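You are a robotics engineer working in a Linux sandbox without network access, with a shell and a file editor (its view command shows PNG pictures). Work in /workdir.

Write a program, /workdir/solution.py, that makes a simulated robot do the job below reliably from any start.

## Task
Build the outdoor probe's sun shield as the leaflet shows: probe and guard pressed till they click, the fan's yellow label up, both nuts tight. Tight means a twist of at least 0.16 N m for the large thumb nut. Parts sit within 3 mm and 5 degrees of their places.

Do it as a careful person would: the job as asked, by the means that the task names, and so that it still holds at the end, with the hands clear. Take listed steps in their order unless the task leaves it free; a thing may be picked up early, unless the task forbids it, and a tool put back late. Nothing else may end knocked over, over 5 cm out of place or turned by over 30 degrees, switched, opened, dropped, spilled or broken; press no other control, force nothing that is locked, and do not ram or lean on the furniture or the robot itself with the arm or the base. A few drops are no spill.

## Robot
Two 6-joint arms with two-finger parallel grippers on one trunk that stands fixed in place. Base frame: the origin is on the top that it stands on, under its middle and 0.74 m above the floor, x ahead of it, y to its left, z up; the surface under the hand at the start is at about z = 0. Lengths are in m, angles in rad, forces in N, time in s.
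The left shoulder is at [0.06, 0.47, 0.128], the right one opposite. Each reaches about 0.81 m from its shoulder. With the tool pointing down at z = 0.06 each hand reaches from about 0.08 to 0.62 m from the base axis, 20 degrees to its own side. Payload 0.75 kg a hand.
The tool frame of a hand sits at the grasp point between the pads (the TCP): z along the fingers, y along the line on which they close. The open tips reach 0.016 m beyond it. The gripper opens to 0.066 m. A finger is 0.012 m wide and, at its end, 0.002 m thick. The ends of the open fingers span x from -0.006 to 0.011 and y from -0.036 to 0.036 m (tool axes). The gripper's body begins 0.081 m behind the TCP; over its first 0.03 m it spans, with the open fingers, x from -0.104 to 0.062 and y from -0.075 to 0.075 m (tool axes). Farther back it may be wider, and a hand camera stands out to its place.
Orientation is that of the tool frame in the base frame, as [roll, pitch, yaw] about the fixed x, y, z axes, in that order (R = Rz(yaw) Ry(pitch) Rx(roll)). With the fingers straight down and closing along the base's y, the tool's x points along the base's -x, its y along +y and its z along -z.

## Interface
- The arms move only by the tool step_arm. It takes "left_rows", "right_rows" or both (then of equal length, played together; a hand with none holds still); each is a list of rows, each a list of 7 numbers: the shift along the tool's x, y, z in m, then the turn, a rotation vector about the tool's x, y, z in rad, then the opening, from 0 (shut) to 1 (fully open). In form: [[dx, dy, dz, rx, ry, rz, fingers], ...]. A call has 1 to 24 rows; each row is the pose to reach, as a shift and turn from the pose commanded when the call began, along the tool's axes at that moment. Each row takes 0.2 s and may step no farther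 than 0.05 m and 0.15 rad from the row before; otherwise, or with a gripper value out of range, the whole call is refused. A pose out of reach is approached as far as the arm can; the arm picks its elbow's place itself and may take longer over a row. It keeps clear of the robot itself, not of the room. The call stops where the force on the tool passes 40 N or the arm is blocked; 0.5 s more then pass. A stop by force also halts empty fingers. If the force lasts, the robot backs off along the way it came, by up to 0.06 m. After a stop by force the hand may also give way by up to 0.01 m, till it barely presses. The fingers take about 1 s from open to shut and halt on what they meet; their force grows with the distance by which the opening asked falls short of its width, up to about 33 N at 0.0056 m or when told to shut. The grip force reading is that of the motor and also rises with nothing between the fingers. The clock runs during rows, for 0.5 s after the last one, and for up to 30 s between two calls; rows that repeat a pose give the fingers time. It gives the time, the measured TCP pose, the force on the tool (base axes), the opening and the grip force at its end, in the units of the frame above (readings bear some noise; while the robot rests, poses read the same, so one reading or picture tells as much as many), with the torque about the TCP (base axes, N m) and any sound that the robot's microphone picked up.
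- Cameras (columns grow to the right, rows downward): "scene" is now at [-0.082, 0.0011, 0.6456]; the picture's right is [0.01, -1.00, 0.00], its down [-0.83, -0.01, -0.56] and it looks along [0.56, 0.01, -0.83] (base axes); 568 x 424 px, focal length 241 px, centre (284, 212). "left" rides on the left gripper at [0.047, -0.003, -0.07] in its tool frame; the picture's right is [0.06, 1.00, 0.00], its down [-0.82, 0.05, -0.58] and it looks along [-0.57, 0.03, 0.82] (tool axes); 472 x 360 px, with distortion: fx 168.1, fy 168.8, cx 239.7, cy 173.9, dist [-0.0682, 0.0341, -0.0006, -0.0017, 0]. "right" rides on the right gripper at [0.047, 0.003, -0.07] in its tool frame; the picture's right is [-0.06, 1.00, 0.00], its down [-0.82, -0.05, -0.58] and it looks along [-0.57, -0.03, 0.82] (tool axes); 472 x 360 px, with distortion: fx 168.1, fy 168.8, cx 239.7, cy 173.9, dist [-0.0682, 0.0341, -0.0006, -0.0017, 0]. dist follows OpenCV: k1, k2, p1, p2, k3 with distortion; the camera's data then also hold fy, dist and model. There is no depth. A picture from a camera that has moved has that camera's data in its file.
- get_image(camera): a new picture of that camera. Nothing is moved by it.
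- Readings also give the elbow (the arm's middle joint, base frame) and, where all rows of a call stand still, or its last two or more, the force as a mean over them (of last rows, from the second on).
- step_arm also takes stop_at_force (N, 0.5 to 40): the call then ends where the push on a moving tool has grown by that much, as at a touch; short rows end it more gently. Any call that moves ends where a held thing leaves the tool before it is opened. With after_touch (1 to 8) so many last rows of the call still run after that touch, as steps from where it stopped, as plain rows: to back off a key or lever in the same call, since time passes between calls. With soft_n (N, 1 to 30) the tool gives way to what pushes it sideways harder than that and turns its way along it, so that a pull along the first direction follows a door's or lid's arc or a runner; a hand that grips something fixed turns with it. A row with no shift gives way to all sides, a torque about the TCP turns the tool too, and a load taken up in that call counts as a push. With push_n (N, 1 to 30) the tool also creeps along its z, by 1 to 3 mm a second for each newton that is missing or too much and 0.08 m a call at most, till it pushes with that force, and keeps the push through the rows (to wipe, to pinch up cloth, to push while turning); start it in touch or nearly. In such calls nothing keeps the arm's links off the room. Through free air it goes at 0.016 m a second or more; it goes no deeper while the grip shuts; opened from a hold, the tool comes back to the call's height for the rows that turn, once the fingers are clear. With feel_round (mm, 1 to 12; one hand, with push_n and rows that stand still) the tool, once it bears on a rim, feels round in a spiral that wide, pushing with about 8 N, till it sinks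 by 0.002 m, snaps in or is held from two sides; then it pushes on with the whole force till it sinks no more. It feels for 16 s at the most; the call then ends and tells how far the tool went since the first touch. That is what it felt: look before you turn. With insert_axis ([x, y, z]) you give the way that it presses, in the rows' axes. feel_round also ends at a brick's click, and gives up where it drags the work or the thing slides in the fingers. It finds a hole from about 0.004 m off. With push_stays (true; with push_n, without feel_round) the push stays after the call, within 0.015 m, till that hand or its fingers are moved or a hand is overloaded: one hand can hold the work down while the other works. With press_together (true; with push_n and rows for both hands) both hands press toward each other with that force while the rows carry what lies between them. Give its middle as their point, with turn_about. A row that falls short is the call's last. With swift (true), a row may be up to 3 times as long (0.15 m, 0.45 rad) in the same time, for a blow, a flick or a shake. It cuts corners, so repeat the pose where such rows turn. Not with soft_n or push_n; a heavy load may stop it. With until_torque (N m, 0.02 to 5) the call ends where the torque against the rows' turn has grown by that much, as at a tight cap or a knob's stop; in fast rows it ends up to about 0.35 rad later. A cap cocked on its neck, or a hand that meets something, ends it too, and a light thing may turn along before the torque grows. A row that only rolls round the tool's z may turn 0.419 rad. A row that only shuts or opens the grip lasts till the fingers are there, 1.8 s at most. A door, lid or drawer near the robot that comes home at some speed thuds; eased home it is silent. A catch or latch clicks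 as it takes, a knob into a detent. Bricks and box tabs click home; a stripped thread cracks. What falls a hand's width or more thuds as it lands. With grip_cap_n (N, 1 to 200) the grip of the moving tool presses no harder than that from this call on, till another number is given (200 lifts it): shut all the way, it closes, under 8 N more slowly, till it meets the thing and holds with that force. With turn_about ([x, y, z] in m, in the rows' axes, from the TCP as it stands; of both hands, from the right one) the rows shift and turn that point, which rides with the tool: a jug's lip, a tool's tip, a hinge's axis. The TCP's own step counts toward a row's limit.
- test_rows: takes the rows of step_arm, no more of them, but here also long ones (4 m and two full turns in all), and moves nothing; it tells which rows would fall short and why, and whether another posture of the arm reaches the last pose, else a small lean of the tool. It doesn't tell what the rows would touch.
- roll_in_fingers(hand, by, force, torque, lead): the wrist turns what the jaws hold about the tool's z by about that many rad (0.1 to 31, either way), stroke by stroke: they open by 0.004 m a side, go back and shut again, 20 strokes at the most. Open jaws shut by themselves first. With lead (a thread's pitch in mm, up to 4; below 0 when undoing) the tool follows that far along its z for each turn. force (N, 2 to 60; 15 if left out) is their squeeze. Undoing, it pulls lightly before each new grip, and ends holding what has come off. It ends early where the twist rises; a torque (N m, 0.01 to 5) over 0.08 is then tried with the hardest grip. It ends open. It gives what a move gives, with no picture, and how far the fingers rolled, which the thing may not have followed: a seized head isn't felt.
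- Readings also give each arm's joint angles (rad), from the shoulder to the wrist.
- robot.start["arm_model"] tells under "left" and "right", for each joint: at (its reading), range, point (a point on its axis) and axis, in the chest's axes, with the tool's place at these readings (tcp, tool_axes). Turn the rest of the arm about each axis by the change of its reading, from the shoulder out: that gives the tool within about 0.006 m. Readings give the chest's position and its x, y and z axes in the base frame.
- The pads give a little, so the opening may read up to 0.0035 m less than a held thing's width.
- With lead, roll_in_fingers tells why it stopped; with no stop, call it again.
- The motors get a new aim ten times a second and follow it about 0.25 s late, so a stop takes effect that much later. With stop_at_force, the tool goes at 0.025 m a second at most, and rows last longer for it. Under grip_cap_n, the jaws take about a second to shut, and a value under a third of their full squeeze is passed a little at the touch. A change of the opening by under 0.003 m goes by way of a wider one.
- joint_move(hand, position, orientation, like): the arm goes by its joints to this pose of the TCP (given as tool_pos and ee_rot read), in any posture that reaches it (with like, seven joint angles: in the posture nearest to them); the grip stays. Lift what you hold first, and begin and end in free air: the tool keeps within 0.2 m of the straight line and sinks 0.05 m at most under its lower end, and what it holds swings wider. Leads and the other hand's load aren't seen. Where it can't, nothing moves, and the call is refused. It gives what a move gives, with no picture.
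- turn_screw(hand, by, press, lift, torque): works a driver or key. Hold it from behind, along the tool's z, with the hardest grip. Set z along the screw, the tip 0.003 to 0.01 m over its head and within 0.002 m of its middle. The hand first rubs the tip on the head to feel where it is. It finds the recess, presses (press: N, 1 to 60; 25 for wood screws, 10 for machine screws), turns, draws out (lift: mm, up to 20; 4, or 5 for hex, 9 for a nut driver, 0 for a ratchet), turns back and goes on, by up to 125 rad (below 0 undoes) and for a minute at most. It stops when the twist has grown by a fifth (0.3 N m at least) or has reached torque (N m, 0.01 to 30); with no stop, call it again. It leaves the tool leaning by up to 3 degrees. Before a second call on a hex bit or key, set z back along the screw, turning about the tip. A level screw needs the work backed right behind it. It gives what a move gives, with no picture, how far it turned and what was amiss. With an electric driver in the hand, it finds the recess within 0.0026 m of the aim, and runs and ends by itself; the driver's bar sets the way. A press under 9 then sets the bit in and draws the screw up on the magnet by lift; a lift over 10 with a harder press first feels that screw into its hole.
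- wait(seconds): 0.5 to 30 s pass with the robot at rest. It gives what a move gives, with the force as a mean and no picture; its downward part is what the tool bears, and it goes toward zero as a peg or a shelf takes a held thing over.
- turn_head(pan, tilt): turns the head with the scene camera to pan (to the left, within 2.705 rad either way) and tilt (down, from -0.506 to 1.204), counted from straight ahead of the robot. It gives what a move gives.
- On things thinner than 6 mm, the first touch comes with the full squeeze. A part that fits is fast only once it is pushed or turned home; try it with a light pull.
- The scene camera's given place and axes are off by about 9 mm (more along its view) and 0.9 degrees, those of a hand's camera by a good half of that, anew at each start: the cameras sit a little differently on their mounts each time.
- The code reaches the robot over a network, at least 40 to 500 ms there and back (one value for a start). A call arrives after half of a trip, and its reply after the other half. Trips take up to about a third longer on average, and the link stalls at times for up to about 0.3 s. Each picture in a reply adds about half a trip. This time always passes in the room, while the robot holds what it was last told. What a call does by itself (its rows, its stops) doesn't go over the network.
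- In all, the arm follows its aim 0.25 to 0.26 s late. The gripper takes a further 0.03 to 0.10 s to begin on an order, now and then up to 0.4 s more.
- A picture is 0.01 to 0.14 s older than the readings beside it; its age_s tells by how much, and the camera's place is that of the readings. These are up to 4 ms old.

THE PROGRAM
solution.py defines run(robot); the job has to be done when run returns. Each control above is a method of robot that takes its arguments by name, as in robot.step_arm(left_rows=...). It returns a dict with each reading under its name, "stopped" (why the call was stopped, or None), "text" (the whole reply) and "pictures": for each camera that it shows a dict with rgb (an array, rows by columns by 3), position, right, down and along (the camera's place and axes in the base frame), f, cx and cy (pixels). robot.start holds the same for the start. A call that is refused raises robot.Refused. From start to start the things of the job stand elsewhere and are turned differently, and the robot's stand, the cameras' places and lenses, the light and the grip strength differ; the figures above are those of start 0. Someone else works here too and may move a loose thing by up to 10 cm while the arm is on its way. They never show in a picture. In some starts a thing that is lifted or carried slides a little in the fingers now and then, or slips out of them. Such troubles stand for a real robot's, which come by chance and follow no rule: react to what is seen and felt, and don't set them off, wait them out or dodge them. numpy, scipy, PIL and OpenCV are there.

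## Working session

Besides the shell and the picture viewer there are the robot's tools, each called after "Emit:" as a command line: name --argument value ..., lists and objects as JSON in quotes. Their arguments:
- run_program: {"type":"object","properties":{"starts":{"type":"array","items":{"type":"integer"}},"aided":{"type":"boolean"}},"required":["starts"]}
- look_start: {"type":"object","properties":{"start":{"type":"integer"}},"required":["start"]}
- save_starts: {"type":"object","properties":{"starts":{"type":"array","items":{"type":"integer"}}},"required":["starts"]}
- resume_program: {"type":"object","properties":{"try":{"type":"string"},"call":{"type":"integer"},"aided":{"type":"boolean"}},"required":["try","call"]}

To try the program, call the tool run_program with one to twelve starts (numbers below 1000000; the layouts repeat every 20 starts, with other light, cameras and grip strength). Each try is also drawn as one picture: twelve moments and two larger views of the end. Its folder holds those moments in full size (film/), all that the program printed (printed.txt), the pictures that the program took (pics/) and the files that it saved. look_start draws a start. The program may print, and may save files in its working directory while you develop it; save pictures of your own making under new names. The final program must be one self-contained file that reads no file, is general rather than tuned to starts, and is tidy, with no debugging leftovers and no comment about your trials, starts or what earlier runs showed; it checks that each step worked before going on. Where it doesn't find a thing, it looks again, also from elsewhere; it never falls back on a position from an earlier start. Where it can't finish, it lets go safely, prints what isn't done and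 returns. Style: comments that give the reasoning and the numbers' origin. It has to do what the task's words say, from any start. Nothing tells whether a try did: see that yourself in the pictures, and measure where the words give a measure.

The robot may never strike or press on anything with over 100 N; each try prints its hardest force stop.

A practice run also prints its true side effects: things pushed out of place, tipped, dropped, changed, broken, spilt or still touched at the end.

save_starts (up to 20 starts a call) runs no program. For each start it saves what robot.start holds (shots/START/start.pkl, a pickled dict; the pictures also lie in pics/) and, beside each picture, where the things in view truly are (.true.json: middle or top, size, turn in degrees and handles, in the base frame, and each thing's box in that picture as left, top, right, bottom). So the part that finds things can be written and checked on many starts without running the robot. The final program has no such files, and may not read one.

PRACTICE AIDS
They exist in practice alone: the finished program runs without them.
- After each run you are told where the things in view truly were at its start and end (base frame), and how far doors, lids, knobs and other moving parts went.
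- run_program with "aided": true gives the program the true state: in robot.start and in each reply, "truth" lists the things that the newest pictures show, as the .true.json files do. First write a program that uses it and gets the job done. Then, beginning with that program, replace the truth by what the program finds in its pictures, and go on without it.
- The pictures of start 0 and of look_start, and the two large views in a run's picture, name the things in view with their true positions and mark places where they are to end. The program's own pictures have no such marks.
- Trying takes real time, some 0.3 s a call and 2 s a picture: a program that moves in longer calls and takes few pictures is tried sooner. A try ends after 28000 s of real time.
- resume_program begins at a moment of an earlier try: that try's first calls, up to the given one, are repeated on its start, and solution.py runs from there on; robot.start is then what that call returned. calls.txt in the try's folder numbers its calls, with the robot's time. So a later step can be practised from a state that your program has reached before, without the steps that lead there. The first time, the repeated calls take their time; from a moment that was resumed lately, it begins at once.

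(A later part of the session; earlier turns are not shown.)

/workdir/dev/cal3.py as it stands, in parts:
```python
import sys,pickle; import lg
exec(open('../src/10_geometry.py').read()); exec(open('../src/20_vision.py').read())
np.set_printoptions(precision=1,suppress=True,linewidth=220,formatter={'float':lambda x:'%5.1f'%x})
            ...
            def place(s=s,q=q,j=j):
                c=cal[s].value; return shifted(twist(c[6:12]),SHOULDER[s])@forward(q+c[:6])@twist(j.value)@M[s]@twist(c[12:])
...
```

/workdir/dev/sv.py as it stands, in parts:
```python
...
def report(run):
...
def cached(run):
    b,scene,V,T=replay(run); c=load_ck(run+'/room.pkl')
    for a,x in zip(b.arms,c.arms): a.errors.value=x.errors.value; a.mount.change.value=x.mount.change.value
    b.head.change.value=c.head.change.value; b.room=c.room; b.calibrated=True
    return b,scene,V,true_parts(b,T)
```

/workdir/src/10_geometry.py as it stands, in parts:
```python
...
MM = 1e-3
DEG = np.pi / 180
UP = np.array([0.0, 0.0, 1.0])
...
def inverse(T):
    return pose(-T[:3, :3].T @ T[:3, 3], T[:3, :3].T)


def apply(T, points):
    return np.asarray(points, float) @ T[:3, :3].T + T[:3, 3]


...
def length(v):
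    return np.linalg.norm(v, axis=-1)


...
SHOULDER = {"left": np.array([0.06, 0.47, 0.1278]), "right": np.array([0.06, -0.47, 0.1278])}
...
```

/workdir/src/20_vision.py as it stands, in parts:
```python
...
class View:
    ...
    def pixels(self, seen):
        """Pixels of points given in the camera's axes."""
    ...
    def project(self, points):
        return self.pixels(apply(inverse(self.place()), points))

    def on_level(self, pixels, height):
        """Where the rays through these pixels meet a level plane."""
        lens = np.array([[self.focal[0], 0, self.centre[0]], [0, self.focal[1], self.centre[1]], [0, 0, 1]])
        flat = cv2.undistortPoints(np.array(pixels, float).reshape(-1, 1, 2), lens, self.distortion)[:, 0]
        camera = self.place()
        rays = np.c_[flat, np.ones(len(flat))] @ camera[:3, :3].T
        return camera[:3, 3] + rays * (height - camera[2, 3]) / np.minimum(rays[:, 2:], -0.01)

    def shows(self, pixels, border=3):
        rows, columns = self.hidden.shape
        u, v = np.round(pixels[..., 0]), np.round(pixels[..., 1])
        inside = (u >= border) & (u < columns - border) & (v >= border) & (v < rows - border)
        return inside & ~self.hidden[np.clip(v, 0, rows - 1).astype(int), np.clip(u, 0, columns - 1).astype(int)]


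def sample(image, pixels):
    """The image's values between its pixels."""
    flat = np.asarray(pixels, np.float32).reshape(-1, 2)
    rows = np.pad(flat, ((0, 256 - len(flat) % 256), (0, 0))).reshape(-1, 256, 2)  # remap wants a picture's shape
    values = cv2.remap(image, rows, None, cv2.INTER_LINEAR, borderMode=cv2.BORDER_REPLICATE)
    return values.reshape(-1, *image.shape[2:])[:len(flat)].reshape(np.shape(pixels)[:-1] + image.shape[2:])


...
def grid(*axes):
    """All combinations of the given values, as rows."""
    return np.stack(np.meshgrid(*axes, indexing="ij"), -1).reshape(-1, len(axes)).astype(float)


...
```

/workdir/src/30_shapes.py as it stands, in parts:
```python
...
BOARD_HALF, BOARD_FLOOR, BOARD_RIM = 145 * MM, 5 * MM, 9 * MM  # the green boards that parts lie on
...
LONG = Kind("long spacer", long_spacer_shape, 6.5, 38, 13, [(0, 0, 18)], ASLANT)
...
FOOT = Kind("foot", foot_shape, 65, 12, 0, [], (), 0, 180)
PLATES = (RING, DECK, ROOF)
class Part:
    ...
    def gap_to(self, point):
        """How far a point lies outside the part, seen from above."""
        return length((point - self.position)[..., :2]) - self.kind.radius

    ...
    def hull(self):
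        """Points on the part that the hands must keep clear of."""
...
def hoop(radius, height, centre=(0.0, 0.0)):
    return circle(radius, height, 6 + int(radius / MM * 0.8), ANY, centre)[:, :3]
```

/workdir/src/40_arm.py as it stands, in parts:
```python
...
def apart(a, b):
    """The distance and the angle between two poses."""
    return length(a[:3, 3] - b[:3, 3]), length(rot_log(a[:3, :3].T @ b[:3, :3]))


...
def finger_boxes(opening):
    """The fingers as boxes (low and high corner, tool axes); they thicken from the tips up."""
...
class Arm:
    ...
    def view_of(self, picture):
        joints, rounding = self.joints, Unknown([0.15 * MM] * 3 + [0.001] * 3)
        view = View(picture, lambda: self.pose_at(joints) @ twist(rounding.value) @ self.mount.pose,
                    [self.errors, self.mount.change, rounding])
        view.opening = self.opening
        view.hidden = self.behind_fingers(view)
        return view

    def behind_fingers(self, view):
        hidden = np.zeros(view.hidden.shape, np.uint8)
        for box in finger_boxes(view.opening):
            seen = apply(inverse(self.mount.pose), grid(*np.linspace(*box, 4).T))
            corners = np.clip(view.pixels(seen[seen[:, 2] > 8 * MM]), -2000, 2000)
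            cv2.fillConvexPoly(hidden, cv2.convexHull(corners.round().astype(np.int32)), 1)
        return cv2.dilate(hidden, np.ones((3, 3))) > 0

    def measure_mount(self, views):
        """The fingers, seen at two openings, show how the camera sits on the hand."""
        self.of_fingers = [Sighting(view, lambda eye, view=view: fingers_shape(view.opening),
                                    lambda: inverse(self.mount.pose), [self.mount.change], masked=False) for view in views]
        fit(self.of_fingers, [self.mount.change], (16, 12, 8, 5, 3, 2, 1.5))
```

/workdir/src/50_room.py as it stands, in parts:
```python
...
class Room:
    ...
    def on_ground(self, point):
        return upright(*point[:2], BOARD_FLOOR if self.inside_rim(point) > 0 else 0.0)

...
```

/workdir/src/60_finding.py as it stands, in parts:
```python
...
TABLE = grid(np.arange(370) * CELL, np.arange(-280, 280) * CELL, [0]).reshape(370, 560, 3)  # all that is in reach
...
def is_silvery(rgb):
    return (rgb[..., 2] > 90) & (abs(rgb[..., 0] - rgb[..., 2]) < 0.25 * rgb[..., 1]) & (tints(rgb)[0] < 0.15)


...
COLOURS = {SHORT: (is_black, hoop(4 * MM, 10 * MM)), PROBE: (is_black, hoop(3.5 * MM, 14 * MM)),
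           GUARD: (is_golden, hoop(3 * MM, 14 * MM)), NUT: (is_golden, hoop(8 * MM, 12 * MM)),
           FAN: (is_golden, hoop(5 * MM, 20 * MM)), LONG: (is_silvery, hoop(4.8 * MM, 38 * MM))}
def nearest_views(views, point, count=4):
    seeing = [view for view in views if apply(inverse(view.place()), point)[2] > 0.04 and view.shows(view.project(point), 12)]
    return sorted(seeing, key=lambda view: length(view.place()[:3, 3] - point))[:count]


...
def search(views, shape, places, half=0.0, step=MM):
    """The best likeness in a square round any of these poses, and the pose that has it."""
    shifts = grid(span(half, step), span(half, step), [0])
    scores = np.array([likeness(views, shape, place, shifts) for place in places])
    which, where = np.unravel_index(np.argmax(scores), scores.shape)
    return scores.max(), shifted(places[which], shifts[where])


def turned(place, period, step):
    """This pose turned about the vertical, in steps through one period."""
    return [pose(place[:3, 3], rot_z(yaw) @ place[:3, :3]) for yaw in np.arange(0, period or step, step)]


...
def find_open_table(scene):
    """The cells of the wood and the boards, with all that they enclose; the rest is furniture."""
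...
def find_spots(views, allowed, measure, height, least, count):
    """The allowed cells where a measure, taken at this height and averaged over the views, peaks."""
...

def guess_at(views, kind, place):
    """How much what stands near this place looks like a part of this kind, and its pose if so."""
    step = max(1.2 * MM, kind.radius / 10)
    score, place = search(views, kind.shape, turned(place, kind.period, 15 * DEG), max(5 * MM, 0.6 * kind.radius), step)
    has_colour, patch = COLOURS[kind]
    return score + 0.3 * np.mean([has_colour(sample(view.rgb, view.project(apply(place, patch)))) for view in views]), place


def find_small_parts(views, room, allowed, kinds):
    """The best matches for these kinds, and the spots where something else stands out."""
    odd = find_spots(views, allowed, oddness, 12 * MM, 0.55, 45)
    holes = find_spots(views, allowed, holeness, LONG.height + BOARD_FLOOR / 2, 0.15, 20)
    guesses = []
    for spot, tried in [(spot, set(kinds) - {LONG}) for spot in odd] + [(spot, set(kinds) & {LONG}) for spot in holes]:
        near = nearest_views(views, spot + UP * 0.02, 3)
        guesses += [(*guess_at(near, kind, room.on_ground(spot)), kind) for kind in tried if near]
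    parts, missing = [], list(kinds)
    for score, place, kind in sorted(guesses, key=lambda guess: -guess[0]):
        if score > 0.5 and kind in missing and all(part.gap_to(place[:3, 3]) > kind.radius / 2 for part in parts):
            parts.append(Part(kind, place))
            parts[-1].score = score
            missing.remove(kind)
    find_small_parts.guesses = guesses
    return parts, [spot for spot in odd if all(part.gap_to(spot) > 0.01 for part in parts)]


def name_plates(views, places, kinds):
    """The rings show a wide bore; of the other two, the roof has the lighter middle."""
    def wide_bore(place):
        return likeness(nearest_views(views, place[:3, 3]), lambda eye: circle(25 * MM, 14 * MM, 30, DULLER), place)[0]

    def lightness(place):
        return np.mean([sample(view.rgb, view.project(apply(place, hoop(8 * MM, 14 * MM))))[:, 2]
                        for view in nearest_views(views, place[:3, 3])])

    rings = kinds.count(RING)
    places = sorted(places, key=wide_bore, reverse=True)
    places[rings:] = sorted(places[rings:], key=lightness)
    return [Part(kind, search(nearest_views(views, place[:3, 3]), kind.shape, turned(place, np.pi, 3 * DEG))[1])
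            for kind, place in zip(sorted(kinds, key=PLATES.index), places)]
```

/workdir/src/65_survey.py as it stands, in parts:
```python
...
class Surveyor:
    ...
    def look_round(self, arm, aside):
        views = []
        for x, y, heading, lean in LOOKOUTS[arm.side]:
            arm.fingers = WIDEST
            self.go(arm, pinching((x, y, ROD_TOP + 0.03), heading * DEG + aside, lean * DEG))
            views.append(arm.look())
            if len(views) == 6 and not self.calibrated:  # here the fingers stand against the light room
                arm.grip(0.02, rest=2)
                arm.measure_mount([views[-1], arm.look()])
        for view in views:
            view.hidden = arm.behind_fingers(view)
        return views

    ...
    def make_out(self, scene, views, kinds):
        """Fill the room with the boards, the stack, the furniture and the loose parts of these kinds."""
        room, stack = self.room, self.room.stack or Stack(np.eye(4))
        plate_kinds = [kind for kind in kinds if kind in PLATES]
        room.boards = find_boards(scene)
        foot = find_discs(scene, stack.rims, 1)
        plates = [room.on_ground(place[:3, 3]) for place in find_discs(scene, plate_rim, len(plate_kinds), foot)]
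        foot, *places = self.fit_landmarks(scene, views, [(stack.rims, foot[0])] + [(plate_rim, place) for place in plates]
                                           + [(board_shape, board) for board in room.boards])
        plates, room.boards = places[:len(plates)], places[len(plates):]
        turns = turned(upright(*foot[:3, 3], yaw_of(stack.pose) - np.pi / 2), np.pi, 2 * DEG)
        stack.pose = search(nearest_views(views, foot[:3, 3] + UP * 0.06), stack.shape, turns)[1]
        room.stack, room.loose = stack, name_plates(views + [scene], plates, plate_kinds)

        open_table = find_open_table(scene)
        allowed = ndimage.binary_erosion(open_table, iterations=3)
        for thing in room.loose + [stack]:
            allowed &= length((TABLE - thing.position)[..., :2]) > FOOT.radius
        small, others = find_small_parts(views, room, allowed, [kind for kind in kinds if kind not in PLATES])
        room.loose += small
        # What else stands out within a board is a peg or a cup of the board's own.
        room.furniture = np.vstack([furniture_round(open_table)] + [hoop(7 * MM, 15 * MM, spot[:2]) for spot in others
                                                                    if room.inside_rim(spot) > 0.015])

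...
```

```bash
cd /workdir && cat src/70_handling.py src/80_building.py; for f in dev/x_util.py dev/x_aided.py dev/x_nut.py dev/rec.py dev/sv.py dev/lib.py dev/tr.py dev/lg.py; do echo "#### $f"; cat $f; done
```

```text
# ----------------------------------------------------------------------------
# Taking parts up and setting them down
# ----------------------------------------------------------------------------

PLAY = 16 * MM  # how much wider than a part the fingers come down round it
HOVER = 22 * MM  # how far above a part's top they stop for a look


def column(T, lowest, highest):
    """Poses straight above this one, about a centimetre apart."""
    return [shifted(T, UP * height) for height in np.linspace(lowest, highest, 2 + int((highest - lowest) / 0.012))]


class Handler(Surveyor):
    def check_load(self, arm):
        if arm.load is not None and arm.opening < 0.6 * arm.load.kind.width:
            kind, arm.load = arm.load.kind, None
            raise Setback(f"the {kind.name} is not in the fingers")

    def best_grasp(self, arm, part, leans, suits):
        kind, points, options = part.kind, self.room.obstacles(but=part), []
        headings = yaw_of(part.pose) + np.arange(0, 2 * np.pi, kind.square_on or 15 * DEG)
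        for rank, lean in enumerate(leans):
            for grip in kind.grips:
                for heading in headings:
                    grasp = pinching(apply(part.pose, grip), heading, lean, ON_AXIS if kind is NUT else PINCH)
                    ease = self.room.ease(arm, points, column(grasp, 0, kind.height + HOVER - grip[2]), kind.width + PLAY)
                    if ease is not None:
                        options.append((ease - 3 * MM * rank, grasp))
        for _, grasp in sorted(options, key=lambda option: -option[0]):
            if suits(inverse(grasp) @ part.pose):
                return grasp
        return None

    def locate(self, part, view):
        kind, camera = part.kind, inverse(view.place())
        edges = kind.shape(inverse(camera @ part.pose)[:3, 3])
        shifts = grid(span(10 * MM, MM), span(10 * MM, MM), [0])
        best = shifts[np.argmax(edge_score(view, camera @ part.pose, edges, shifts @ camera[:3, :3].T))]
        body = Body(shifted(part.pose, best), [3 * MM, 3 * MM, 0.4 * MM, 1e-4, 1e-4, 0.1 if kind.period else 1e-4])
        share = fit([sight(view, kind.shape, body)], [body.change])
        if share < 0.5:
            raise Setback(f"the {kind.name} is not where it was")
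        part.pose = body.pose

    def take(self, arm, part, grasp):
        kind = part.kind
        hold = inverse(grasp) @ part.pose
        arm.fingers = WIDEST
        self.go(arm, arm.raised(grasp, part.position[2] + kind.height + HOVER))
        self.locate(part, arm.look())
        arm.fingers = kind.width + PLAY
        if not arm.sink_to(part.pose @ inverse(hold)):
            raise Setback(f"the fingers do not get round the {kind.name}")
        arm.grip(0)
        arm.load, arm.hold = part, inverse(arm.pose) @ part.pose
        arm.hold[1, 3] = hold[1, 3]  # the jaws draw it to their middle
        self.room.loose.remove(part)
        self.check_load(arm)

    def measure_hold(self, arm, view):
        kind = arm.load.kind
        # What slides in the fingers stays between them, goes mostly up or down, and swings about their tips.
        plumb = pose(PINCH, rot_y(np.pi - tilt_of(arm.goal)))
        swing = Body(np.eye(4), [0.6 * MM, 0.5 * MM, 2 * MM, 0.05 if kind in PLATES else 0.02, 0.08, 0.04])
        hold = inverse(plumb) @ arm.hold
        share = fit([Sighting(view, kind.shape, lambda: inverse(arm.mount.pose) @ plumb @ swing.pose @ hold, [swing.change])],
                    [swing.change])
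        arm.hold = plumb @ swing.pose @ hold
        return share

    def ways_to_hold(self, arm, kind, hold, place, period):
        """The tool's poses that bring a held part to this place, however it is turned there."""
        return [place @ upright(0, 0, 0, yaw) @ inverse(hold) for yaw in np.arange(0, 2 * np.pi, period or 15 * DEG)]

    def let_go(self, arm, away, play=8 * MM):
        part, arm.load = arm.load, None
        arm.grip(part.kind.width + play)
        arm.play(arm.line(arm.goal, shifted(arm.goal, UP * 0.012), 4 * MM)
                 + arm.line(shifted(arm.goal, UP * 0.012), shifted(arm.goal, UP * away), 0.015))
        return part

    def free_spots(self):
        spots = grid(np.arange(0.14, 0.32, 0.01), np.arange(-0.1, 0.1, 0.01), [0])
        points = self.room.obstacles()
        room = np.array([length(points[:, :2] - spot[:2]).min() for spot in spots])
        spots = spots[np.argsort(-np.minimum(room, 0.07) + 0.1 * abs(spots[:, 1]) + (spots[:, 0] > 0.195))]
        return spots[:8]

    def best_way_down(self, arm, kind, hold):
        points, options = self.room.obstacles(), []
        for spot in self.free_spots():
            for goal in self.ways_to_hold(arm, kind, hold, pose(spot), 0):
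                ease = self.room.ease(arm, points, column(goal, 0, 0.05), kind.width + PLAY)
                if ease is not None:
                    options.append((ease, goal))
            if options:
                return max(options, key=lambda option: option[0])[1]
        return None

    def set_down(self, arm):
        kind = arm.load.kind
        goal = self.best_way_down(arm, kind, arm.hold)
        place = goal @ arm.hold
        self.go(arm, shifted(goal, UP * 0.03))
        self.measure_hold(arm, arm.look())
        arm.sink_to(place @ inverse(arm.hold), arm.hold[:3, 3], 0.4 * MM)
        standing = arm.pose @ arm.hold
        part = self.let_go(arm, kind.height + 0.01, PLAY)
        part.pose = upright(*standing[:2, 3], place[2, 3], yaw_of(standing))
        self.room.loose.append(part)
        return part


class Builder(Handler):
    def seat_of(self, kind, rod):
        """A part's place in the foot's axes, and how far above that it first meets what guides it."""
        level = self.room.stack.levels[rod]
        if kind is PROBE:
            return upright(0, 0, SOCKET_TOP - 5.5 * MM), 5.5 * MM
        if kind is GUARD:
            return upright(0, 0, SOCKET_TOP + 19 * MM), 18.5 * MM
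        if kind is FAN:
            return upright(0, 0, level), 10 * MM
        if kind in PLATES:
            return upright(0, 0, level + PLATE_THICKNESS - PLATE_TOP), ROD_TOP - level
        return upright(*RODS[rod], level), ROD_TOP - level

    def best_way_on(self, kind, rod, hold):
        arm, points, options = self.left, self.room.obstacles(), []
        seat, entry = self.seat_of(kind, rod)
        for short in np.arange(0, 21, 5) * MM if kind in (RING, SHORT, LONG) else [0]:
            for goal in self.ways_to_hold(arm, kind, hold, self.room.stack.pose @ seat, kind.period):
                ease = self.room.ease(arm, points, column(goal, short, entry + 15 * MM), kind.width + 6 * MM)
                if ease is not None:
                    options.append((ease - short / 3, inverse(self.room.stack.pose) @ goal @ hold, short))
        return max(options, key=lambda option: option[0])[1:] if options else None

    def measure_stack(self, views):
        stack = self.room.stack
        body = Body(stack.pose, [2 * MM, 2 * MM, 0.1 * MM, 1e-4, 1e-4, 0.04])
        share = fit([sight(view, stack.shape, body) for view in views], [body.change], (5, 3, 2, 1.5))
        stack.pose = upright(*body.pose[:2, 3], stack.position[2], yaw_of(body.pose))
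        return share

    def fetch(self, kind, rod):
        for _ in range(2):
            part = min((p for p in self.room.loose if p.kind is kind), key=lambda p: length(p.position - SHOULDER["left"]))
            grasp = self.best_grasp(self.left, part, kind.leans, lambda hold: self.best_way_on(kind, rod, hold))
            if grasp is not None:
                return self.take(self.left, part, grasp)
            for arm in (self.left, self.right):
                grasp = self.best_grasp(arm, part, np.array([30, 20, 40, 10, 0]) * DEG,
                                        lambda hold: self.best_way_down(arm, kind, hold) is not None)
                if grasp is not None:
                    self.take(arm, part, grasp)
                    self.set_down(arm)
                    break
            else:
                break
        raise Setback(f"no way to take the {kind.name}")

    def probe_tip(self, view):
        """How far the seated probe's tip stands off the foot's axis: its plug has some play."""
        stack = self.room.stack
        pivot = Body(shifted(stack.pose, UP * SOCKET_TOP), [0.4 * MM, 0.4 * MM, 0.3 * MM, 0.05, 0.05, 1e-4])
        plug = pose(-5.5 * MM * UP)
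        fit([Sighting(view, seated_probe_shape, lambda: inverse(view.place()) @ pivot.pose @ plug, [pivot.change])],
            [pivot.change], (5, 3, 2, 1.5))
        return (apply(pivot.pose @ plug, UP * PROBE.height) - stack.position) * (1, 1, 0)

    def rod_tip(self, view, rod):
        """How far a rod's end shows from where the stack as a whole puts it."""
        stack = self.room.stack
        body, bottom = Body(stack.pose, [MM, MM, 0.3 * MM, 1e-4, 1e-4, 1e-4]), max(stack.levels[rod] + 2 * MM, 0.125)
        self.s3 = fit([sight(view, lambda eye: rod_shape(eye, RODS[rod], bottom), body)], [body.change], (2.5, 2, 1.5))
        return body.change.value[:3] * (1, 1, 0)

    def put_on(self, kind, rod):
        arm, stack = self.left, self.room.stack
        entry = self.seat_of(kind, rod)[1]
        seat, short = self.best_way_on(kind, rod, arm.hold)
        def above(height):
            return shifted(stack.pose @ seat @ inverse(arm.hold), UP * height)
        arm.heard = ""
        for nudge in [(0, 0), (-1, 0), (1, 0), (0, 1.2), (0, -1.2)]:
            self.go(arm, above(entry + (40 if kind is NUT else 22) * MM))
            self.robot.note('hover', kind=NAME[kind], hold=arm.hold)
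            view = arm.look()
            h0 = arm.hold; p0 = stack.pose
            s1 = self.measure_hold(arm, view)
            s2 = 0 if kind in PLATES else self.measure_stack([view])
            point, nudge = arm.hold[:3, 3], rot_z(arm.bearing(stack.position)) @ (nudge[0] - 0.4, nudge[1], 0) * MM
            if kind is GUARD:
                nudge += self.probe_tip(view)
            elif kind in (SHORT, LONG, NUT):
                tip = self.rod_tip(view, rod); print('tip %.2f' % self.s3, fmt(tip[:2] * 1e3), end=' ')
                nudge += tip
            arm.sink_to(shifted(above(entry + 2 * MM), nudge), point)
            e0 = arm.miss(above(entry), point) - nudge
            on = arm.sink_to(shifted(above(entry - (3 if kind is NUT else 5) * MM), nudge), point, 2 * MM, 0)
            e1 = arm.miss(above(entry), point) - nudge
            on = kind is NUT or on and length(e1[:2]) < 3 * MM
            R = rot_z(-arm.bearing(stack.position)) * 1e3
            print(kind.name[:7], '%.2f %.2f' % (s1, s2), 'hold', fmt((arm.hold - h0)[:3, 3] * 1e3), fmt(rot_log(arm.hold[:3,:3] @ h0[:3,:3].T) / DEG), 'stk', fmt((stack.pose - p0)[:2, 3] * 1e3), fmt(R @ e0), fmt(R @ e1), on)
            self.check_load(arm)
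            if on:
                break
            arm.trim[2] = 0
            arm.rise(0.025)
        else:
            raise Setback(f"the {kind.name} does not go on")
        if kind is NUT:
            return
        if kind in (PROBE, GUARD):
            if "snap" not in arm.heard:
                arm.sink_to(above(3 * MM), point, MM, 0)
            txt = '   %s F%s %s' % (fmt(arm.miss(above(0), point) * 1e3), fmt(arm.force), "snap" in arm.heard)
            for newtons in (6, 9, 12, 16, 20, 25):
                if "snap" in arm.heard:
                    break
                arm.press(newtons, point)
                txt += '\n     %d %s F%s %s' % (newtons, fmt(arm.miss(above(0), point) * 1e3), fmt(arm.force), extra(arm.reply))
            arm.press(0)
        else:
            arm.slide(above(min(short + 8 * MM, entry - 5 * MM)), 6 * MM)
            ok = arm.sink_to(above(short), point, MM, 0)
            txt = '   %s %s F%s' % (ok, fmt(arm.miss(above(0), point) * 1e3), fmt(arm.force))
        part = self.let_go(arm, ROD_TOP + 0.02 - apply(arm.pose, PINCH)[2], 6 * MM)
        part.pose = seat
        stack.fitted.append(part)
        if kind in PLATES:
            stack.levels = [level + PLATE_THICKNESS for level in stack.levels]
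        elif kind in (SHORT, LONG):
            stack.levels[rod] += kind.height
        self.robot.note('after', kind=kind.name)
        view = self.look_at_stack(); p0 = stack.pose
        s = self.measure_stack([view])
        c = apply(stack.pose @ seat, (0, 0, kind.height / 2))
        print(txt, 'after %.2f' % s, fmt((stack.pose - p0)[:2, 3] * 1e3), '%.1f' % (apart(stack.pose, p0)[1] / DEG), 'true', rel(near(self.robot, NAME[kind], c), c), 'foot', rel(near(self.robot, 'shield foot', c), stack.position + UP * .073))

    def look_at_stack(self, aside=0.0):
        """From above the rods' tops and square to their line, both stand clear between the fingers."""
        arm, stack = self.left, self.room.stack
        bearing = arm.bearing(stack.position)
        heading = bearing + wrap(yaw_of(stack.pose) + np.pi / 2 - bearing, np.pi) + aside
        arm.fingers = WIDEST
        self.go(arm, pinching(stack.position + rot_z(heading) @ (-0.015, 0, ROD_TOP + 0.025), heading, 12 * DEG))
        return arm.look()


STEPS = ([(PROBE, 0), (GUARD, 0)] + 3 * [(RING, 0), (SHORT, 0), (SHORT, 1)]
         + [(DECK, 0), (FAN, 0), (LONG, 0), (LONG, 1), (ROOF, 0), (NUT, 0), (NUT, 1)])
#### dev/x_util.py

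import pickle,glob,os
NAME={SHORT:'short spacer',LONG:'long spacer',PROBE:'long probe',GUARD:'sintered probe guard',NUT:'large thumb nut',RING:'louvre ring',DECK:'fan deck',ROOF:'shield roof',FAN:'small fan',FOOT:'shield foot'}
KIND={v:k for k,v in NAME.items()}
def fmt(v,d=1): return '('+' '.join('%.*f'%(d,x) for x in np.ravel(v))+')'
def extra(o): return ' | '.join(l for l in o['text'].split('\n') if not re.match('left_|right_|chest|head|time|left joints allow|right joints allow',l))
def near(robot,name,p):
    c=[t for t in robot.truth or [] if t['name']==name]
    return min(c,key=lambda t:length(np.subtract(t['centre'],p))) if c else None
def rel(t,p): return 'none' if t is None else fmt((np.subtract(t['centre'],p))*1e3)+'T%d'%t['tilt']
class _P(pickle.Pickler):
    def persistent_id(s,o):
        if isinstance(o,Kind): return 'K'+NAME[o]
        if type(o).__name__=='_Rec': return 'R'
        if isinstance(o,View): return 'V'
        if isinstance(o,type) and globals().get(o.__name__) is o and o is not Rotation: return 'C'+o.__name__
def checkpoint(b,tag):
    r=b.robot; o=r.wait(seconds=0.5)
    with open('ck_%.1f_%.4f_%d_%s.pkl'%(o['time_s'],o['left_tool_pos'][0],r.n,tag),'wb') as f: _P(f).dump((b,tag))
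def restore(robot):
    o=robot.start
    if o['time_s']==0: return None,None
    class U(pickle.Unpickler):
        def persistent_load(s,p): return robot if p=='R' else None if p=='V' else KIND[p[1:]] if p[0]=='K' else globals()[p[1:]]
    c=min(sorted(glob.glob('/workdir/runs/*/ck_*.pkl'))[::-1],key=lambda f:abs(float(f.split('ck_')[1].split('_')[0])-o['time_s'])+1000*abs(float(f.split('ck_')[1].split('_')[1])-o['left_tool_pos'][0]))
    print('restored',c[14:],o['time_s'],o['left_tool_pos'][0]); b,tag=U(open(c,'rb')).load()
    for a in (b.left,b.right): robot.note('cal',side=a.side,errors=a.errors.value,mount=a.mount.change.value)
    return b,tag
#### dev/x_aided.py

def sync(b):
    for t in b.robot.truth:
        if t['name'] not in KIND: continue
        k=KIND[t['name']]; P=upright(*t['centre'][:2],t['foot_top_z'][0],t['yaw']*DEG)
        if k is FOOT:
            if b.room.stack is None: b.room.stack=Stack(P)
        elif P[2,3]<.01 and not any(p.kind is k and length(p.position-P[:3,3])<.008 for p in b.room.loose): b.room.loose.append(Part(k,P))
def setup(robot):
    b=Builder(robot); C=pickle.load(open('/workdir/dev/cals.pkl','rb'))
    b.room.furniture=np.vstack([b.room.furniture,grid(np.arange(.2,.63,.015),[-.375,-.39,-.41,-.43],[.086]),grid(np.arange(.2,.63,.015),[-.38],[.02,.05])]+[grid([.535+z*.25],np.arange(-.13,.37,.015),[z]) for z in np.arange(0,.3,.02)])
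    for a in (b.left,b.right):
        a.errors.value,a.mount.change.value=C[tuple(robot.start['left_tool_pos']),a.side]; a.aim_at_reading(); robot.note('cal',side=a.side,errors=a.errors.value,mount=a.mount.change.value)
    sync(b); b.park(b.left); b.park(b.right)
    for pan,tilt in ((1.3,1.0),(-1.3,.8),(-2.3,1.0)): robot.turn_head(pan=pan,tilt=tilt); robot.get_image(camera='scene'); sync(b)
    robot.turn_head(pan=0.2,tilt=1.0)
    print(len(b.room.loose),b.measure_stack([b.look_at_stack(-.5),b.look_at_stack(.5)])); sync(b); return b
def run(robot):
    b,first=restore(robot)
    if b is None: b,first=setup(robot),0
    for i in range(int(first),len(STEPS)):
        kind,rod=STEPS[i]; checkpoint(b,i)
        if kind is NUT: return
        for attempt in range(3):
            try: b.fetch(kind,rod); break
            except Setback as e:
                print('SETBACK',e); b.room.loose=[p for p in b.room.loose if p.kind is not kind]; b.park(b.left); b.park(b.right)
                for pan,tilt in ((1.3,1.0),(-1.3,.8),(.2,1.0)): robot.turn_head(pan=pan,tilt=tilt); robot.get_image(camera='scene'); sync(b)
        b.put_on(kind,rod)
#### dev/x_nut.py

def run(robot):
    b,first=restore(robot); a=b.left; stack=b.room.stack
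    for x in (b.left,b.right): x.note(robot.start); x.anchor()
    b.room.furniture=np.vstack([b.room.furniture,grid(np.arange(.2,.65,.015),[-.328,-.34,-.36],[.086,.06])])
    stack.levels=[.135,.135]; stack.fitted[-1].pose[2,3]=.121
    for rod in (0,1):
        b.fetch(NUT,rod); b.put_on(NUT,rod)
        c=apply(stack.pose,(*RODS[rod],0))
        def st(t,pic=True): 
            if pic: robot.note(t); robot.get_image(camera='left')
            n,f=near(robot,'large thumb nut',c),near(robot,'shield foot',c)
            print(t,'%.0f'%a.reply['time_s'],fmt((apply(a.pose,ON_AXIS)-c)*1e3),'q%.2f lag%.0f o%.1f'%(a.joints[5],(a.told-a.joints)[5]*1e3,a.opening*1e3),fmt(a.force,0),a.reply['left_ft_torque'][2],*([rel(n,c),n['yaw'],'ft',rel(f,stack.position+UP*.073),f['yaw']] if pic else []),extra(a.reply))
        a.sink_to(shifted(a.goal,UP*(.149-apply(a.goal,ON_AXIS)[2])),ON_AXIS,MM,0); st('on')
        for k in range(7):
            a.grip(.031,rest=2); a.roll(-2.85); a.grip(.021 if rod else 0,rest=2)
            ok=a.roll(2.85,until_torque=.12); st('roll',k%2==0 or not ok)
            if not ok: break
        for k in range(8):
            if a.told[5]>2.7: a.grip(.031,rest=2); a.roll(0)
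            a.grip(0)
            if rod and k==0: a.press(10,ON_AXIS)
            a.roll(a.told[5]+.1,.05); st('t',k%2)
            if abs(a.reply['left_ft_torque'][2])>.3: break
        a.grip(.034,rest=2); a.load=None; a.rise(.03); st('end'); stack.levels[rod]+=.014
#### dev/rec.py


# ---- development recorder ----
import pickle as _pk, time as _tm, traceback as _tb
np.set_printoptions(precision=4, suppress=True, linewidth=200)
class _Rec:
    def __init__(s, robot):
        s._r = robot; s.start = robot.start; s.Refused = robot.Refused; s.n = 0; s.truth = robot.start.get('truth')
        s._f = open('log.pkl', 'wb'); s._put('start', {}, robot.start)
    def _put(s, name, kw, o):
        o = dict(o); o['pictures'] = {k: {**v, 'rgb': cv2.imencode('.png', v['rgb'])[1]} for k, v in o.get('pictures', {}).items()}
        _pk.dump((name, kw, o), s._f); s._f.flush()
    def note(s, tag, **kw): _pk.dump(('note', dict(kw, tag=tag), {}), s._f); s._f.flush()
    def __getattr__(s, name):
        f = getattr(s._r, name)
        def call(**kw):
            o = f(**kw); s.n += 1; s._put(name, kw, o); s.truth = o.get('truth', s.truth); return o
        return call
_run = run
def run(robot):
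    global REC
    REC = _Rec(robot); t = _tm.time()
    try: _run(REC)
    except Exception as e: print('CRASH', repr(e), [(f.name, f.lineno) for f in _tb.extract_tb(e.__traceback__)[1:]])
    finally: print('real %.0f s cpu %.0f s' % (_tm.time() - t, _tm.process_time()))
#### dev/sv.py
# replays the survey of a logged run offline: b,scene,views,truth = replay(run)
exec(open('/workdir/dev/lib.py').read())
def replay(run):
    L=lg.load(run)
    class R: start=L[0][2]
    b=Builder(R); A={a.side:a for a in b.arms}; V=[]; T=[]
    for name,kw,o in L:
        for t in o.get('truth') or []:
            if t['name'] in KIND and not any(u['name']==t['name'] and length(np.subtract(u['centre'],t['centre']))<.006 for u in T): T.append(t)
        if 'left_tool_pos' in o:
            for a in b.arms: a.note(o)
        if name=='get_image':
            c=kw['camera']; p=o['pictures'][c]
            if c=='scene': sp=p
            elif A[c].opening<.03: A[c].measure_mount([V[-1],A[c].view_of(p)])
            else: V.append(A[c].view_of(p)); V[-1].arm=A[c]
            if len(V)==16: break
    for v in V: v.hidden=v.arm.behind_fingers(v)
    b.head=Body(pose(sp['position'],rot_exp(rot_log(np.c_[sp['right'],sp['down'],sp['along']]))),[.012]*3+[.9*DEG]*3)
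    return b,View(sp,lambda:b.head.pose,[b.head.change]),V,T
def true_parts(b,T):
    P=[p for p in b.room.loose if p.kind in PLATES]+[b.room.stack]
    big=np.array([t['centre'][:2] for t in T if KIND[t['name']] in PLATES+(FOOT,)]); got=np.array([min(P,key=lambda p:length(p.position[:2]-x)).position[:2] for x in big])
    zb,zg=big@(1,1j),got@(1,1j); k=((zg-zg.mean())*np.conj(zb-zb.mean())).sum(); k/=abs(k); out=[]
    for t in T: z=(np.dot(t['centre'][:2],(1,1j))-zb.mean())*k+zg.mean(); out.append(Part(KIND[t['name']],upright(z.real,z.imag,t['foot_top_z'][0],t['yaw']*DEG+np.angle(k)))); out[-1].tilt=t['tilt']
    return out
def report(run):
    b,scene,V,T=replay(run); t=time.process_time(); b.make_out(scene,V,[k for k,_ in STEPS]); P=true_parts(b,T); bad=[]; E=[]; Y=[]
    for p in P:
        c=[q for q in b.room.loose if q.kind is p.kind] if p.kind is not FOOT else [b.room.stack]
        q=min(c,key=lambda q:length(q.position-p.position)) if c else None
        if q is None or length(q.position-p.position)>.005: bad.append(p.kind.name+fmt(p.position*1e3,0)+(fmt((q.position-p.position)*1e3,0) if q else ''))
        else:
            E.append(length(q.position-p.position)*1e3)
            if p.kind.period: Y.append((abs(wrap(yaw_of(q.pose)-yaw_of(p.pose),p.kind.period))/DEG,p.kind.name))
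    low=min((q for q in b.room.loose if q.kind not in PLATES),key=lambda q:q.score)
    f=max((g for g in find_small_parts.guesses if all(q.gap_to(g[1][:3,3])>g[2].radius/2 for q in b.room.loose)),key=lambda g:g[0])
    print(run[9:],'%.0fs'%(time.process_time()-t),len(P),len(b.room.loose)+1,len(b.room.boards),'err %.1f yaw %.0f %s'%(max(E),*max(Y)),'low',low.kind.name,'%.2f'%low.score,'false',f[2].name,'%.2f'%f[0],fmt(f[1][:2,3]*1e3,0),bad,[(p.kind.name,p.tilt) for p in P if p.tilt>2],flush=True)
    return b,scene,V,T
if __name__=='__main__' and sys.argv[0].endswith('sv.py'):
    import resource
    for r in sys.argv[1:]:
        b=report(os.path.basename(r))[0]; b.robot=None
        for a in b.arms: a.robot=None; a.of_fingers=[]; a.reply=None
        _P(open('/workdir/runs/%s/room.pkl'%os.path.basename(r),'wb')).dump((b,0))
    print('rss',resource.getrusage(0).ru_maxrss//1024)
def cached(run):
    b,scene,V,T=replay(run); c=load_ck(run+'/room.pkl')
    for a,x in zip(b.arms,c.arms): a.errors.value=x.errors.value; a.mount.change.value=x.mount.change.value
    b.head.change.value=c.head.change.value; b.room=c.room; b.calibrated=True
    return b,scene,V,true_parts(b,T)
#### dev/lib.py
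import sys,pickle,glob,os,time; sys.path.insert(0,'/workdir/dev'); import lg
for f in sorted(glob.glob('/workdir/src/*.py')): exec(compile(open(f).read(),f,'exec'))
np.set_printoptions(precision=1,suppress=True,linewidth=220,formatter={'float':lambda x:'%5.1f'%x})
def fmt(v,d=1): return '('+' '.join('%.*f'%(d,x) for x in np.ravel(v))+')'
def views(run):
    """hand views of a logged run, placed with the calibration noted in it"""
    L=lg.load(run)
    class R: start=L[0][2]
    A={s:Arm(R,s) for s in MOUNT}; V=[]; note={}; n=0
    for name,kw,o in L[1:]:
        if name=='note':
            if kw['tag']=='cal': A[kw['side']].errors.value=kw['errors'].copy(); A[kw['side']].mount.change.value=kw['mount'].copy()
            else: note=kw
            continue
        n+=1
        if 'left_tool_pos' in o:
            for a in A.values(): a.note(o)
        if name=='get_image' and kw['camera'] in A:
            a=A[kw['camera']]; v=a.view_of(o['pictures'][a.side]); v.arm=a; v.note=note; v.tag=note.get('tag'); v.truth=o.get('truth'); v.n=n; v.run=run; v.tool=a.pose; V.append(v); note={}
    return V
def tile(ims,cols,out='/workdir/v/a.png'):
    h=max(i.shape[0] for i in ims); w=max(i.shape[1] for i in ims); M=np.zeros((-(-len(ims)//cols)*h,cols*w,3),np.uint8)
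    for k,i in enumerate(ims): M[k//cols*h:k//cols*h+i.shape[0],k%cols*w:k%cols*w+i.shape[1]]=i
    cv2.imwrite(out,M)
def crop(v,c,half,s,pts=(),label='',gamma=.7,rot=True):
    hx,hy=(half,half) if np.isscalar(half) else half
    d=-1 if rot else 1; Mx=np.array([[d*s,0,s*hx-d*s*c[0]],[0,d*s,s*hy-d*s*c[1]]],float)
    im=cv2.warpAffine((255*(v.rgb[...,::-1]/255)**gamma).astype(np.uint8),Mx,(int(2*hx*s),int(2*hy*s)),flags=cv2.INTER_CUBIC)
    for P,col in zip(pts,[(0,0,255),(0,255,0),(255,0,0),(255,0,255)]*9):
        for p in np.reshape(P,(-1,2)):
            if np.all(abs(p)<5000): cv2.circle(im,tuple(np.round(Mx@np.r_[p,1]*8).astype(int).tolist()),8,col,-1,cv2.LINE_AA,3)
    cv2.putText(im,label,(2,11),0,.4,(0,0,255),1); return im
exec(open('/workdir/dev/x_util.py').read())
def load_ck(pat):
    class U(pickle.Unpickler):
        def persistent_load(s,p): return None if p in 'RV' else KIND[p[1:]] if p[0]=='K' else globals()[p[1:]]
    return U(open(sorted(glob.glob('/workdir/runs/'+pat))[-1],'rb')).load()[0]
#### dev/tr.py
# tr.py run from to : trace of calls
exec(open('/workdir/dev/lib.py').read())
L=lg.load(sys.argv[1],False); a,b=int(sys.argv[2]),int(sys.argv[3])
class R: start=L[0][2]
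A={s:Arm(R,s) for s in MOUNT}; n=0
for name,kw,o in L[1:]:
    if name=='note':
        if kw['tag']=='cal': A[kw['side']].errors.value=kw['errors'].copy(); A[kw['side']].mount.change.value=kw['mount'].copy()
        elif a<=n<=b and len(sys.argv)<5: print('   note',kw['tag'],kw.get('kind',''))
        continue
    n+=1
    if 'left_tool_pos' in o:
        for x in A.values(): x.note(o)
    if not a<=n<=b: continue
    if len(sys.argv)>4 and not o.get('stopped'): continue
    s=kw.get('hand') or ('left' if 'left_rows' in kw else 'right' if 'right_rows' in kw else None)
    if s:
        x=A[s]; T=x.pose
        print(n,'%.0f'%o['time_s'],s[0],len(kw.get(s+'_rows',[])),fmt(apply(T,PINCH)*1e3),'h%.0f l%.0f'%(np.arctan2(-T[0,1],T[1,1])/DEG,180-tilt_of(T)/DEG),'o%.1f'%(x.opening*1e3),'F',fmt(x.force,0),'Tz%.2f'%o[s+'_ft_torque'][2],extra(o)[:200])
    else: print(n,name,list(kw.values()))
#### dev/lg.py
import pickle,cv2,glob
def load(run,decode=True):
    if not run.startswith(('/','.')): run=glob.glob('/workdir/runs/'+run)[0]
    f=open(run+'/log.pkl','rb'); out=[]
    while True:
        try: n,kw,o=pickle.load(f)
        except Exception: break
        if decode:
            for p in o.get('pictures',{}).values(): p['rgb']=cv2.imdecode(p['rgb'],1)
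        out.append((n,kw,o))
    return out
```

```bash
cd /workdir && python - <<'E'
import re
p='src/20_vision.py'; s=open(p).read()
s=s.replace('''    def shows(self, pixels, border=3):''','''    def hide(self, seen):
        """Leave out what lies behind a convex thing with these points (camera's axes)."""
        corners = np.clip(self.pixels(seen[seen[:, 2] > 8 * MM]), -2000, 2000).round().astype(np.int32)
        if len(corners):
            covered = cv2.fillConvexPoly(np.zeros(self.hidden.shape, np.uint8), cv2.convexHull(corners), 1)
            self.hidden |= cv2.dilate(covered, np.ones((3, 3))) > 0

    def shows(self, pixels, border=3):''')
a=s.index('    def on_level'); b=s.index('    def hide')
print('on_level' in ''.join(open(f).read() for f in __import__('glob').glob('src/[3-9]*.py')))
s=s[:a]+s[b:]
open(p,'w').write(s)
p='src/40_arm.py'; s=open(p).read()
a=s.index('    def behind_fingers'); b=s.index('    def measure_mount')
s=s[:a]+'''    def hide_fingers(self, view):
        view.hidden[:] = False
        for box in finger_boxes(view.opening):
            view.hide(apply(inverse(self.mount.pose), grid(*np.linspace(*box, 4).T)))

'''+s[b:]
s=s.replace("view.hidden = self.behind_fingers(view)","self.hide_fingers(view)")
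open(p,'w').write(s)
p='src/65_survey.py'; s=open(p).read()
s=s.replace("view.hidden = arm.behind_fingers(view)","arm.hide_fingers(view)")
s=s.replace('''            allowed &= length((TABLE - thing.position)[..., :2]) > FOOT.radius
''','''            allowed &= length((TABLE - thing.position)[..., :2]) > FOOT.radius
        for shoulder in SHOULDER.values():  # an arm's own black base
            allowed &= length((TABLE - shoulder)[..., :2]) > 0.14
''')
open(p,'w').write(s)
p='dev/sv.py'; s=open(p).read()
s=s.replace("v.hidden=v.arm.behind_fingers(v)","v.arm.hide_fingers(v)")
open(p,'w').write(s)
E
cat > /tmp/t.py <<'E'
exec(open('/workdir/dev/sv.py').read())
for r in sys.argv[1:]:
    b,scene,V,P=cached(os.path.basename(r)); room=b.room
    for v in V:
        for p in room.loose:
            if p.kind not in PLATES+(LONG,): v.hide(apply(inverse(v.place()),p.hull()))
    allowed=ndimage.binary_erosion(find_open_table(scene),iterations=3)
    for t in [p for p in room.loose if p.kind in PLATES]+[room.stack]: allowed&=length((TABLE-t.position)[...,:2])>FOOT.radius
    out=[]
    for i,spot in enumerate(find_spots(V,allowed,holeness,LONG.height+BOARD_FLOOR/2,.1,20)):
        near=nearest_views(V,spot+UP*.04,3)
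        sc,pl=search(near,LONG.shape,[room.on_ground(spot)],5*MM,1.2*MM)
        w=np.array([1/length(v.place()[:3,3]-pl[:3,3])**2 for v in near]); w/=w.sum()
        ring=[sample(v.rgb,v.project(apply(pl,hoop(4.8*MM,38*MM)))) for v in near]; mid=[sample(v.rgb,v.project(apply(pl,hoop(1*MM,38*MM)))) for v in near]
        col=np.array([is_silvery(x).mean() for x in ring]); hol=np.array([(x[:,2].min()-m[:,2].mean()) for x,m in zip(ring,mid)])
        true=any(p.kind is LONG and length(p.position-pl[:3,3])<.005 for p in P)
        out.append((true,sc,'%s#%d n%d l%.2f c%.2f h%.0f'%('T' if true else 'f',i,len(near),sc,col@w,hol@w)))
    out.sort(reverse=True); print(r[9:],' | '.join(o[2] for o in out[:4]))
E
export OMP_NUM_THREADS=1; (python /tmp/t.py runs/024_start10[0-4] & python /tmp/t.py runs/024_start10[5-9]; wait)
```

```text
False
start105 T#1 n3 l0.58 c1.00 h160 | T#0 n3 l0.51 c1.00 h97 | f#15 n3 l0.26 c0.10 h-15 | f#12 n3 l0.19 c0.00 h-19
start106 T#1 n3 l0.51 c0.85 h114 | T#0 n3 l0.47 c0.96 h100 | f#19 n2 l0.22 c0.15 h4 | f#12 n2 l0.19 c0.25 h-4
start107 T#1 n3 l0.55 c1.00 h133 | T#0 n3 l0.50 c0.64 h95 | f#5 n1 l0.19 c0.00 h-25 | f#10 n3 l0.18 c0.00 h10
start108 T#0 n1 l0.52 c1.00 h152 | T#1 n2 l0.44 c0.57 h76 | f#3 n3 l0.13 c0.25 h9 | f#4 n3 l0.12 c0.00 h-1
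start109 T#1 n3 l0.55 c1.00 h150 | T#0 n3 l0.49 c0.88 h99 | f#7 n3 l0.19 c0.06 h-17 | f#11 n3 l0.17 c0.00 h9
start100 T#0 n3 l0.53 c0.98 h125 | T#1 n3 l0.51 c0.98 h149 | f#2 n2 l0.23 c0.18 h8 | f#15 n2 l0.19 c0.29 h6
start101 T#0 n3 l0.49 c0.52 h76 | T#1 n3 l0.45 c0.76 h98 | f#4 n2 l0.27 c0.06 h8 | f#15 n1 l0.27 c0.11 h-7
start102 T#1 n3 l0.61 c1.00 h165 | T#0 n1 l0.58 c1.00 h163 | f#5 n1 l0.26 c1.00 h-16 | f#7 n3 l0.18 c0.00 h9
start103 T#1 n3 l0.45 c0.56 h68 | T#0 n3 l0.37 c0.91 h98 | f#2 n1 l0.25 c0.11 h9 | f#7 n2 l0.23 c0.00 h4
start104 T#0 n2 l0.60 c1.00 h177 | T#1 n3 l0.49 c1.00 h131 | f#8 n1 l0.29 c0.22 h5 | f#4 n1 l0.24 c0.00 h-5
```

```bash
cd /workdir && python - <<'E'
p='src/60_finding.py'; s=open(p).read()
a=s.index('def guess_at'); b=s.index('def name_plates')
s=s[:a]+'''def guess_at(views, kind, place):
    """How much what stands near this place looks like a part of this kind, and its pose if so."""
    step = max(1.2 * MM, kind.radius / 10)
    score, place = search(views, kind.shape, turned(place, kind.period, 15 * DEG), max(5 * MM, 0.6 * kind.radius), step)
    has_colour, patch = COLOURS[kind]
    shares = [has_colour(sample(view.rgb, view.project(apply(place, patch)))).mean() for view in views]
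    return score + 0.3 * np.average(shares, weights=[apart(view.place(), place)[0] ** -2 for view in views]), place


def best_matches(views, places, kinds):
    """Give each of these kinds to the place that looks most like it. Real parts score 0.55 to 0.9."""
    guesses = []
    for place in places:
        for kind in set(kinds):
            near = nearest_views(views, apply(place, UP * kind.height), 3)
            if near:
                guesses.append((*guess_at(near, kind, place), kind))
    parts, missing = [], list(kinds)
    for score, place, kind in sorted(guesses, key=lambda guess: -guess[0]):
        if score > 0.48 and kind in missing and all(part.gap_to(place[:3, 3]) > kind.radius / 2 for part in parts):
            parts.append(Part(kind, place))
            missing.remove(kind)
    return parts


def find_small_parts(views, room, allowed, kinds):
    """The best matches for these kinds, and the spots where something else stands out."""
    odd = find_spots(views, allowed, oddness, 12 * MM, 0.55, 45)
    parts = best_matches(views, map(room.on_ground, odd), [kind for kind in kinds if kind is not LONG])
    for view in views:  # or their holes would pass for a long spacer's
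        for part in parts:
            view.hide(apply(inverse(view.place()), part.hull()))
    holes = find_spots(views, allowed, holeness, LONG.height + BOARD_FLOOR / 2, 0.2, 8)
    parts += best_matches(views, map(room.on_ground, holes), [kind for kind in kinds if kind is LONG])
    return parts, [spot for spot in odd if all(part.gap_to(spot) > 0.01 for part in parts)]


'''+s[b:]
open(p,'w').write(s)
p='dev/sv.py'; s=open(p).read()
s=s.replace("def report(run):\n","G=[]\n_g=guess_at\ndef guess_at(v,k,p): r=_g(v,k,p); G.append((*r,k)); return r\ndef report(run):\n    G.clear()\n")
s=s.replace("    low=min(","    for q in b.room.loose: q.score=([g[0] for g in G if g[1] is q.pose]+[1])[0]\n    low=min(")
s=s.replace("find_small_parts.guesses","G")
open(p,'w').write(s)
E
export OMP_NUM_THREADS=1; (python dev/sv.py runs/024_start10[0-4] & python dev/sv.py runs/024_start10[5-9]; wait)
```

```text
105 26s 19 19 2 err 2.0 yaw 4 fan low long spacer 0.73 false probe 0.36 (332 58) [] []
100 27s 19 19 2 err 1.4 yaw 2 fan low probe guard 0.74 false probe 0.47 (203 -428) [] []
106 26s 19 19 2 err 2.0 yaw 3 fan low short spacer 0.60 false probe 0.50 (201 -425) [] []
101 27s 18 19 2 err 1.9 yaw 5 fan low long spacer 0.65 false probe 0.43 (203 -427) [] []
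107 25s 19 19 2 err 2.1 yaw 6 fan low long spacer 0.69 false long spacer 0.39 (520 233) [] []
102 25s 19 19 2 err 1.7 yaw 2 fan low thumb nut 0.86 false probe 0.47 (212 -420) [] []
108 22s 19 19 2 err 2.6 yaw 2 fan low long spacer 0.61 false probe 0.32 (308 -268) [] []
103 23s 19 19 2 err 3.0 yaw 2 louvre ring low long spacer 0.62 false probe 0.48 (208 -480) [] []
109 23s 19 19 2 err 2.4 yaw 1 louvre ring low probe 0.63 false probe 0.46 (207 -424) [] []
rss 186
104 22s 19 19 2 err 2.6 yaw 5 fan low short spacer 0.78 false probe 0.44 (208 -426) [] []
rss 189
```

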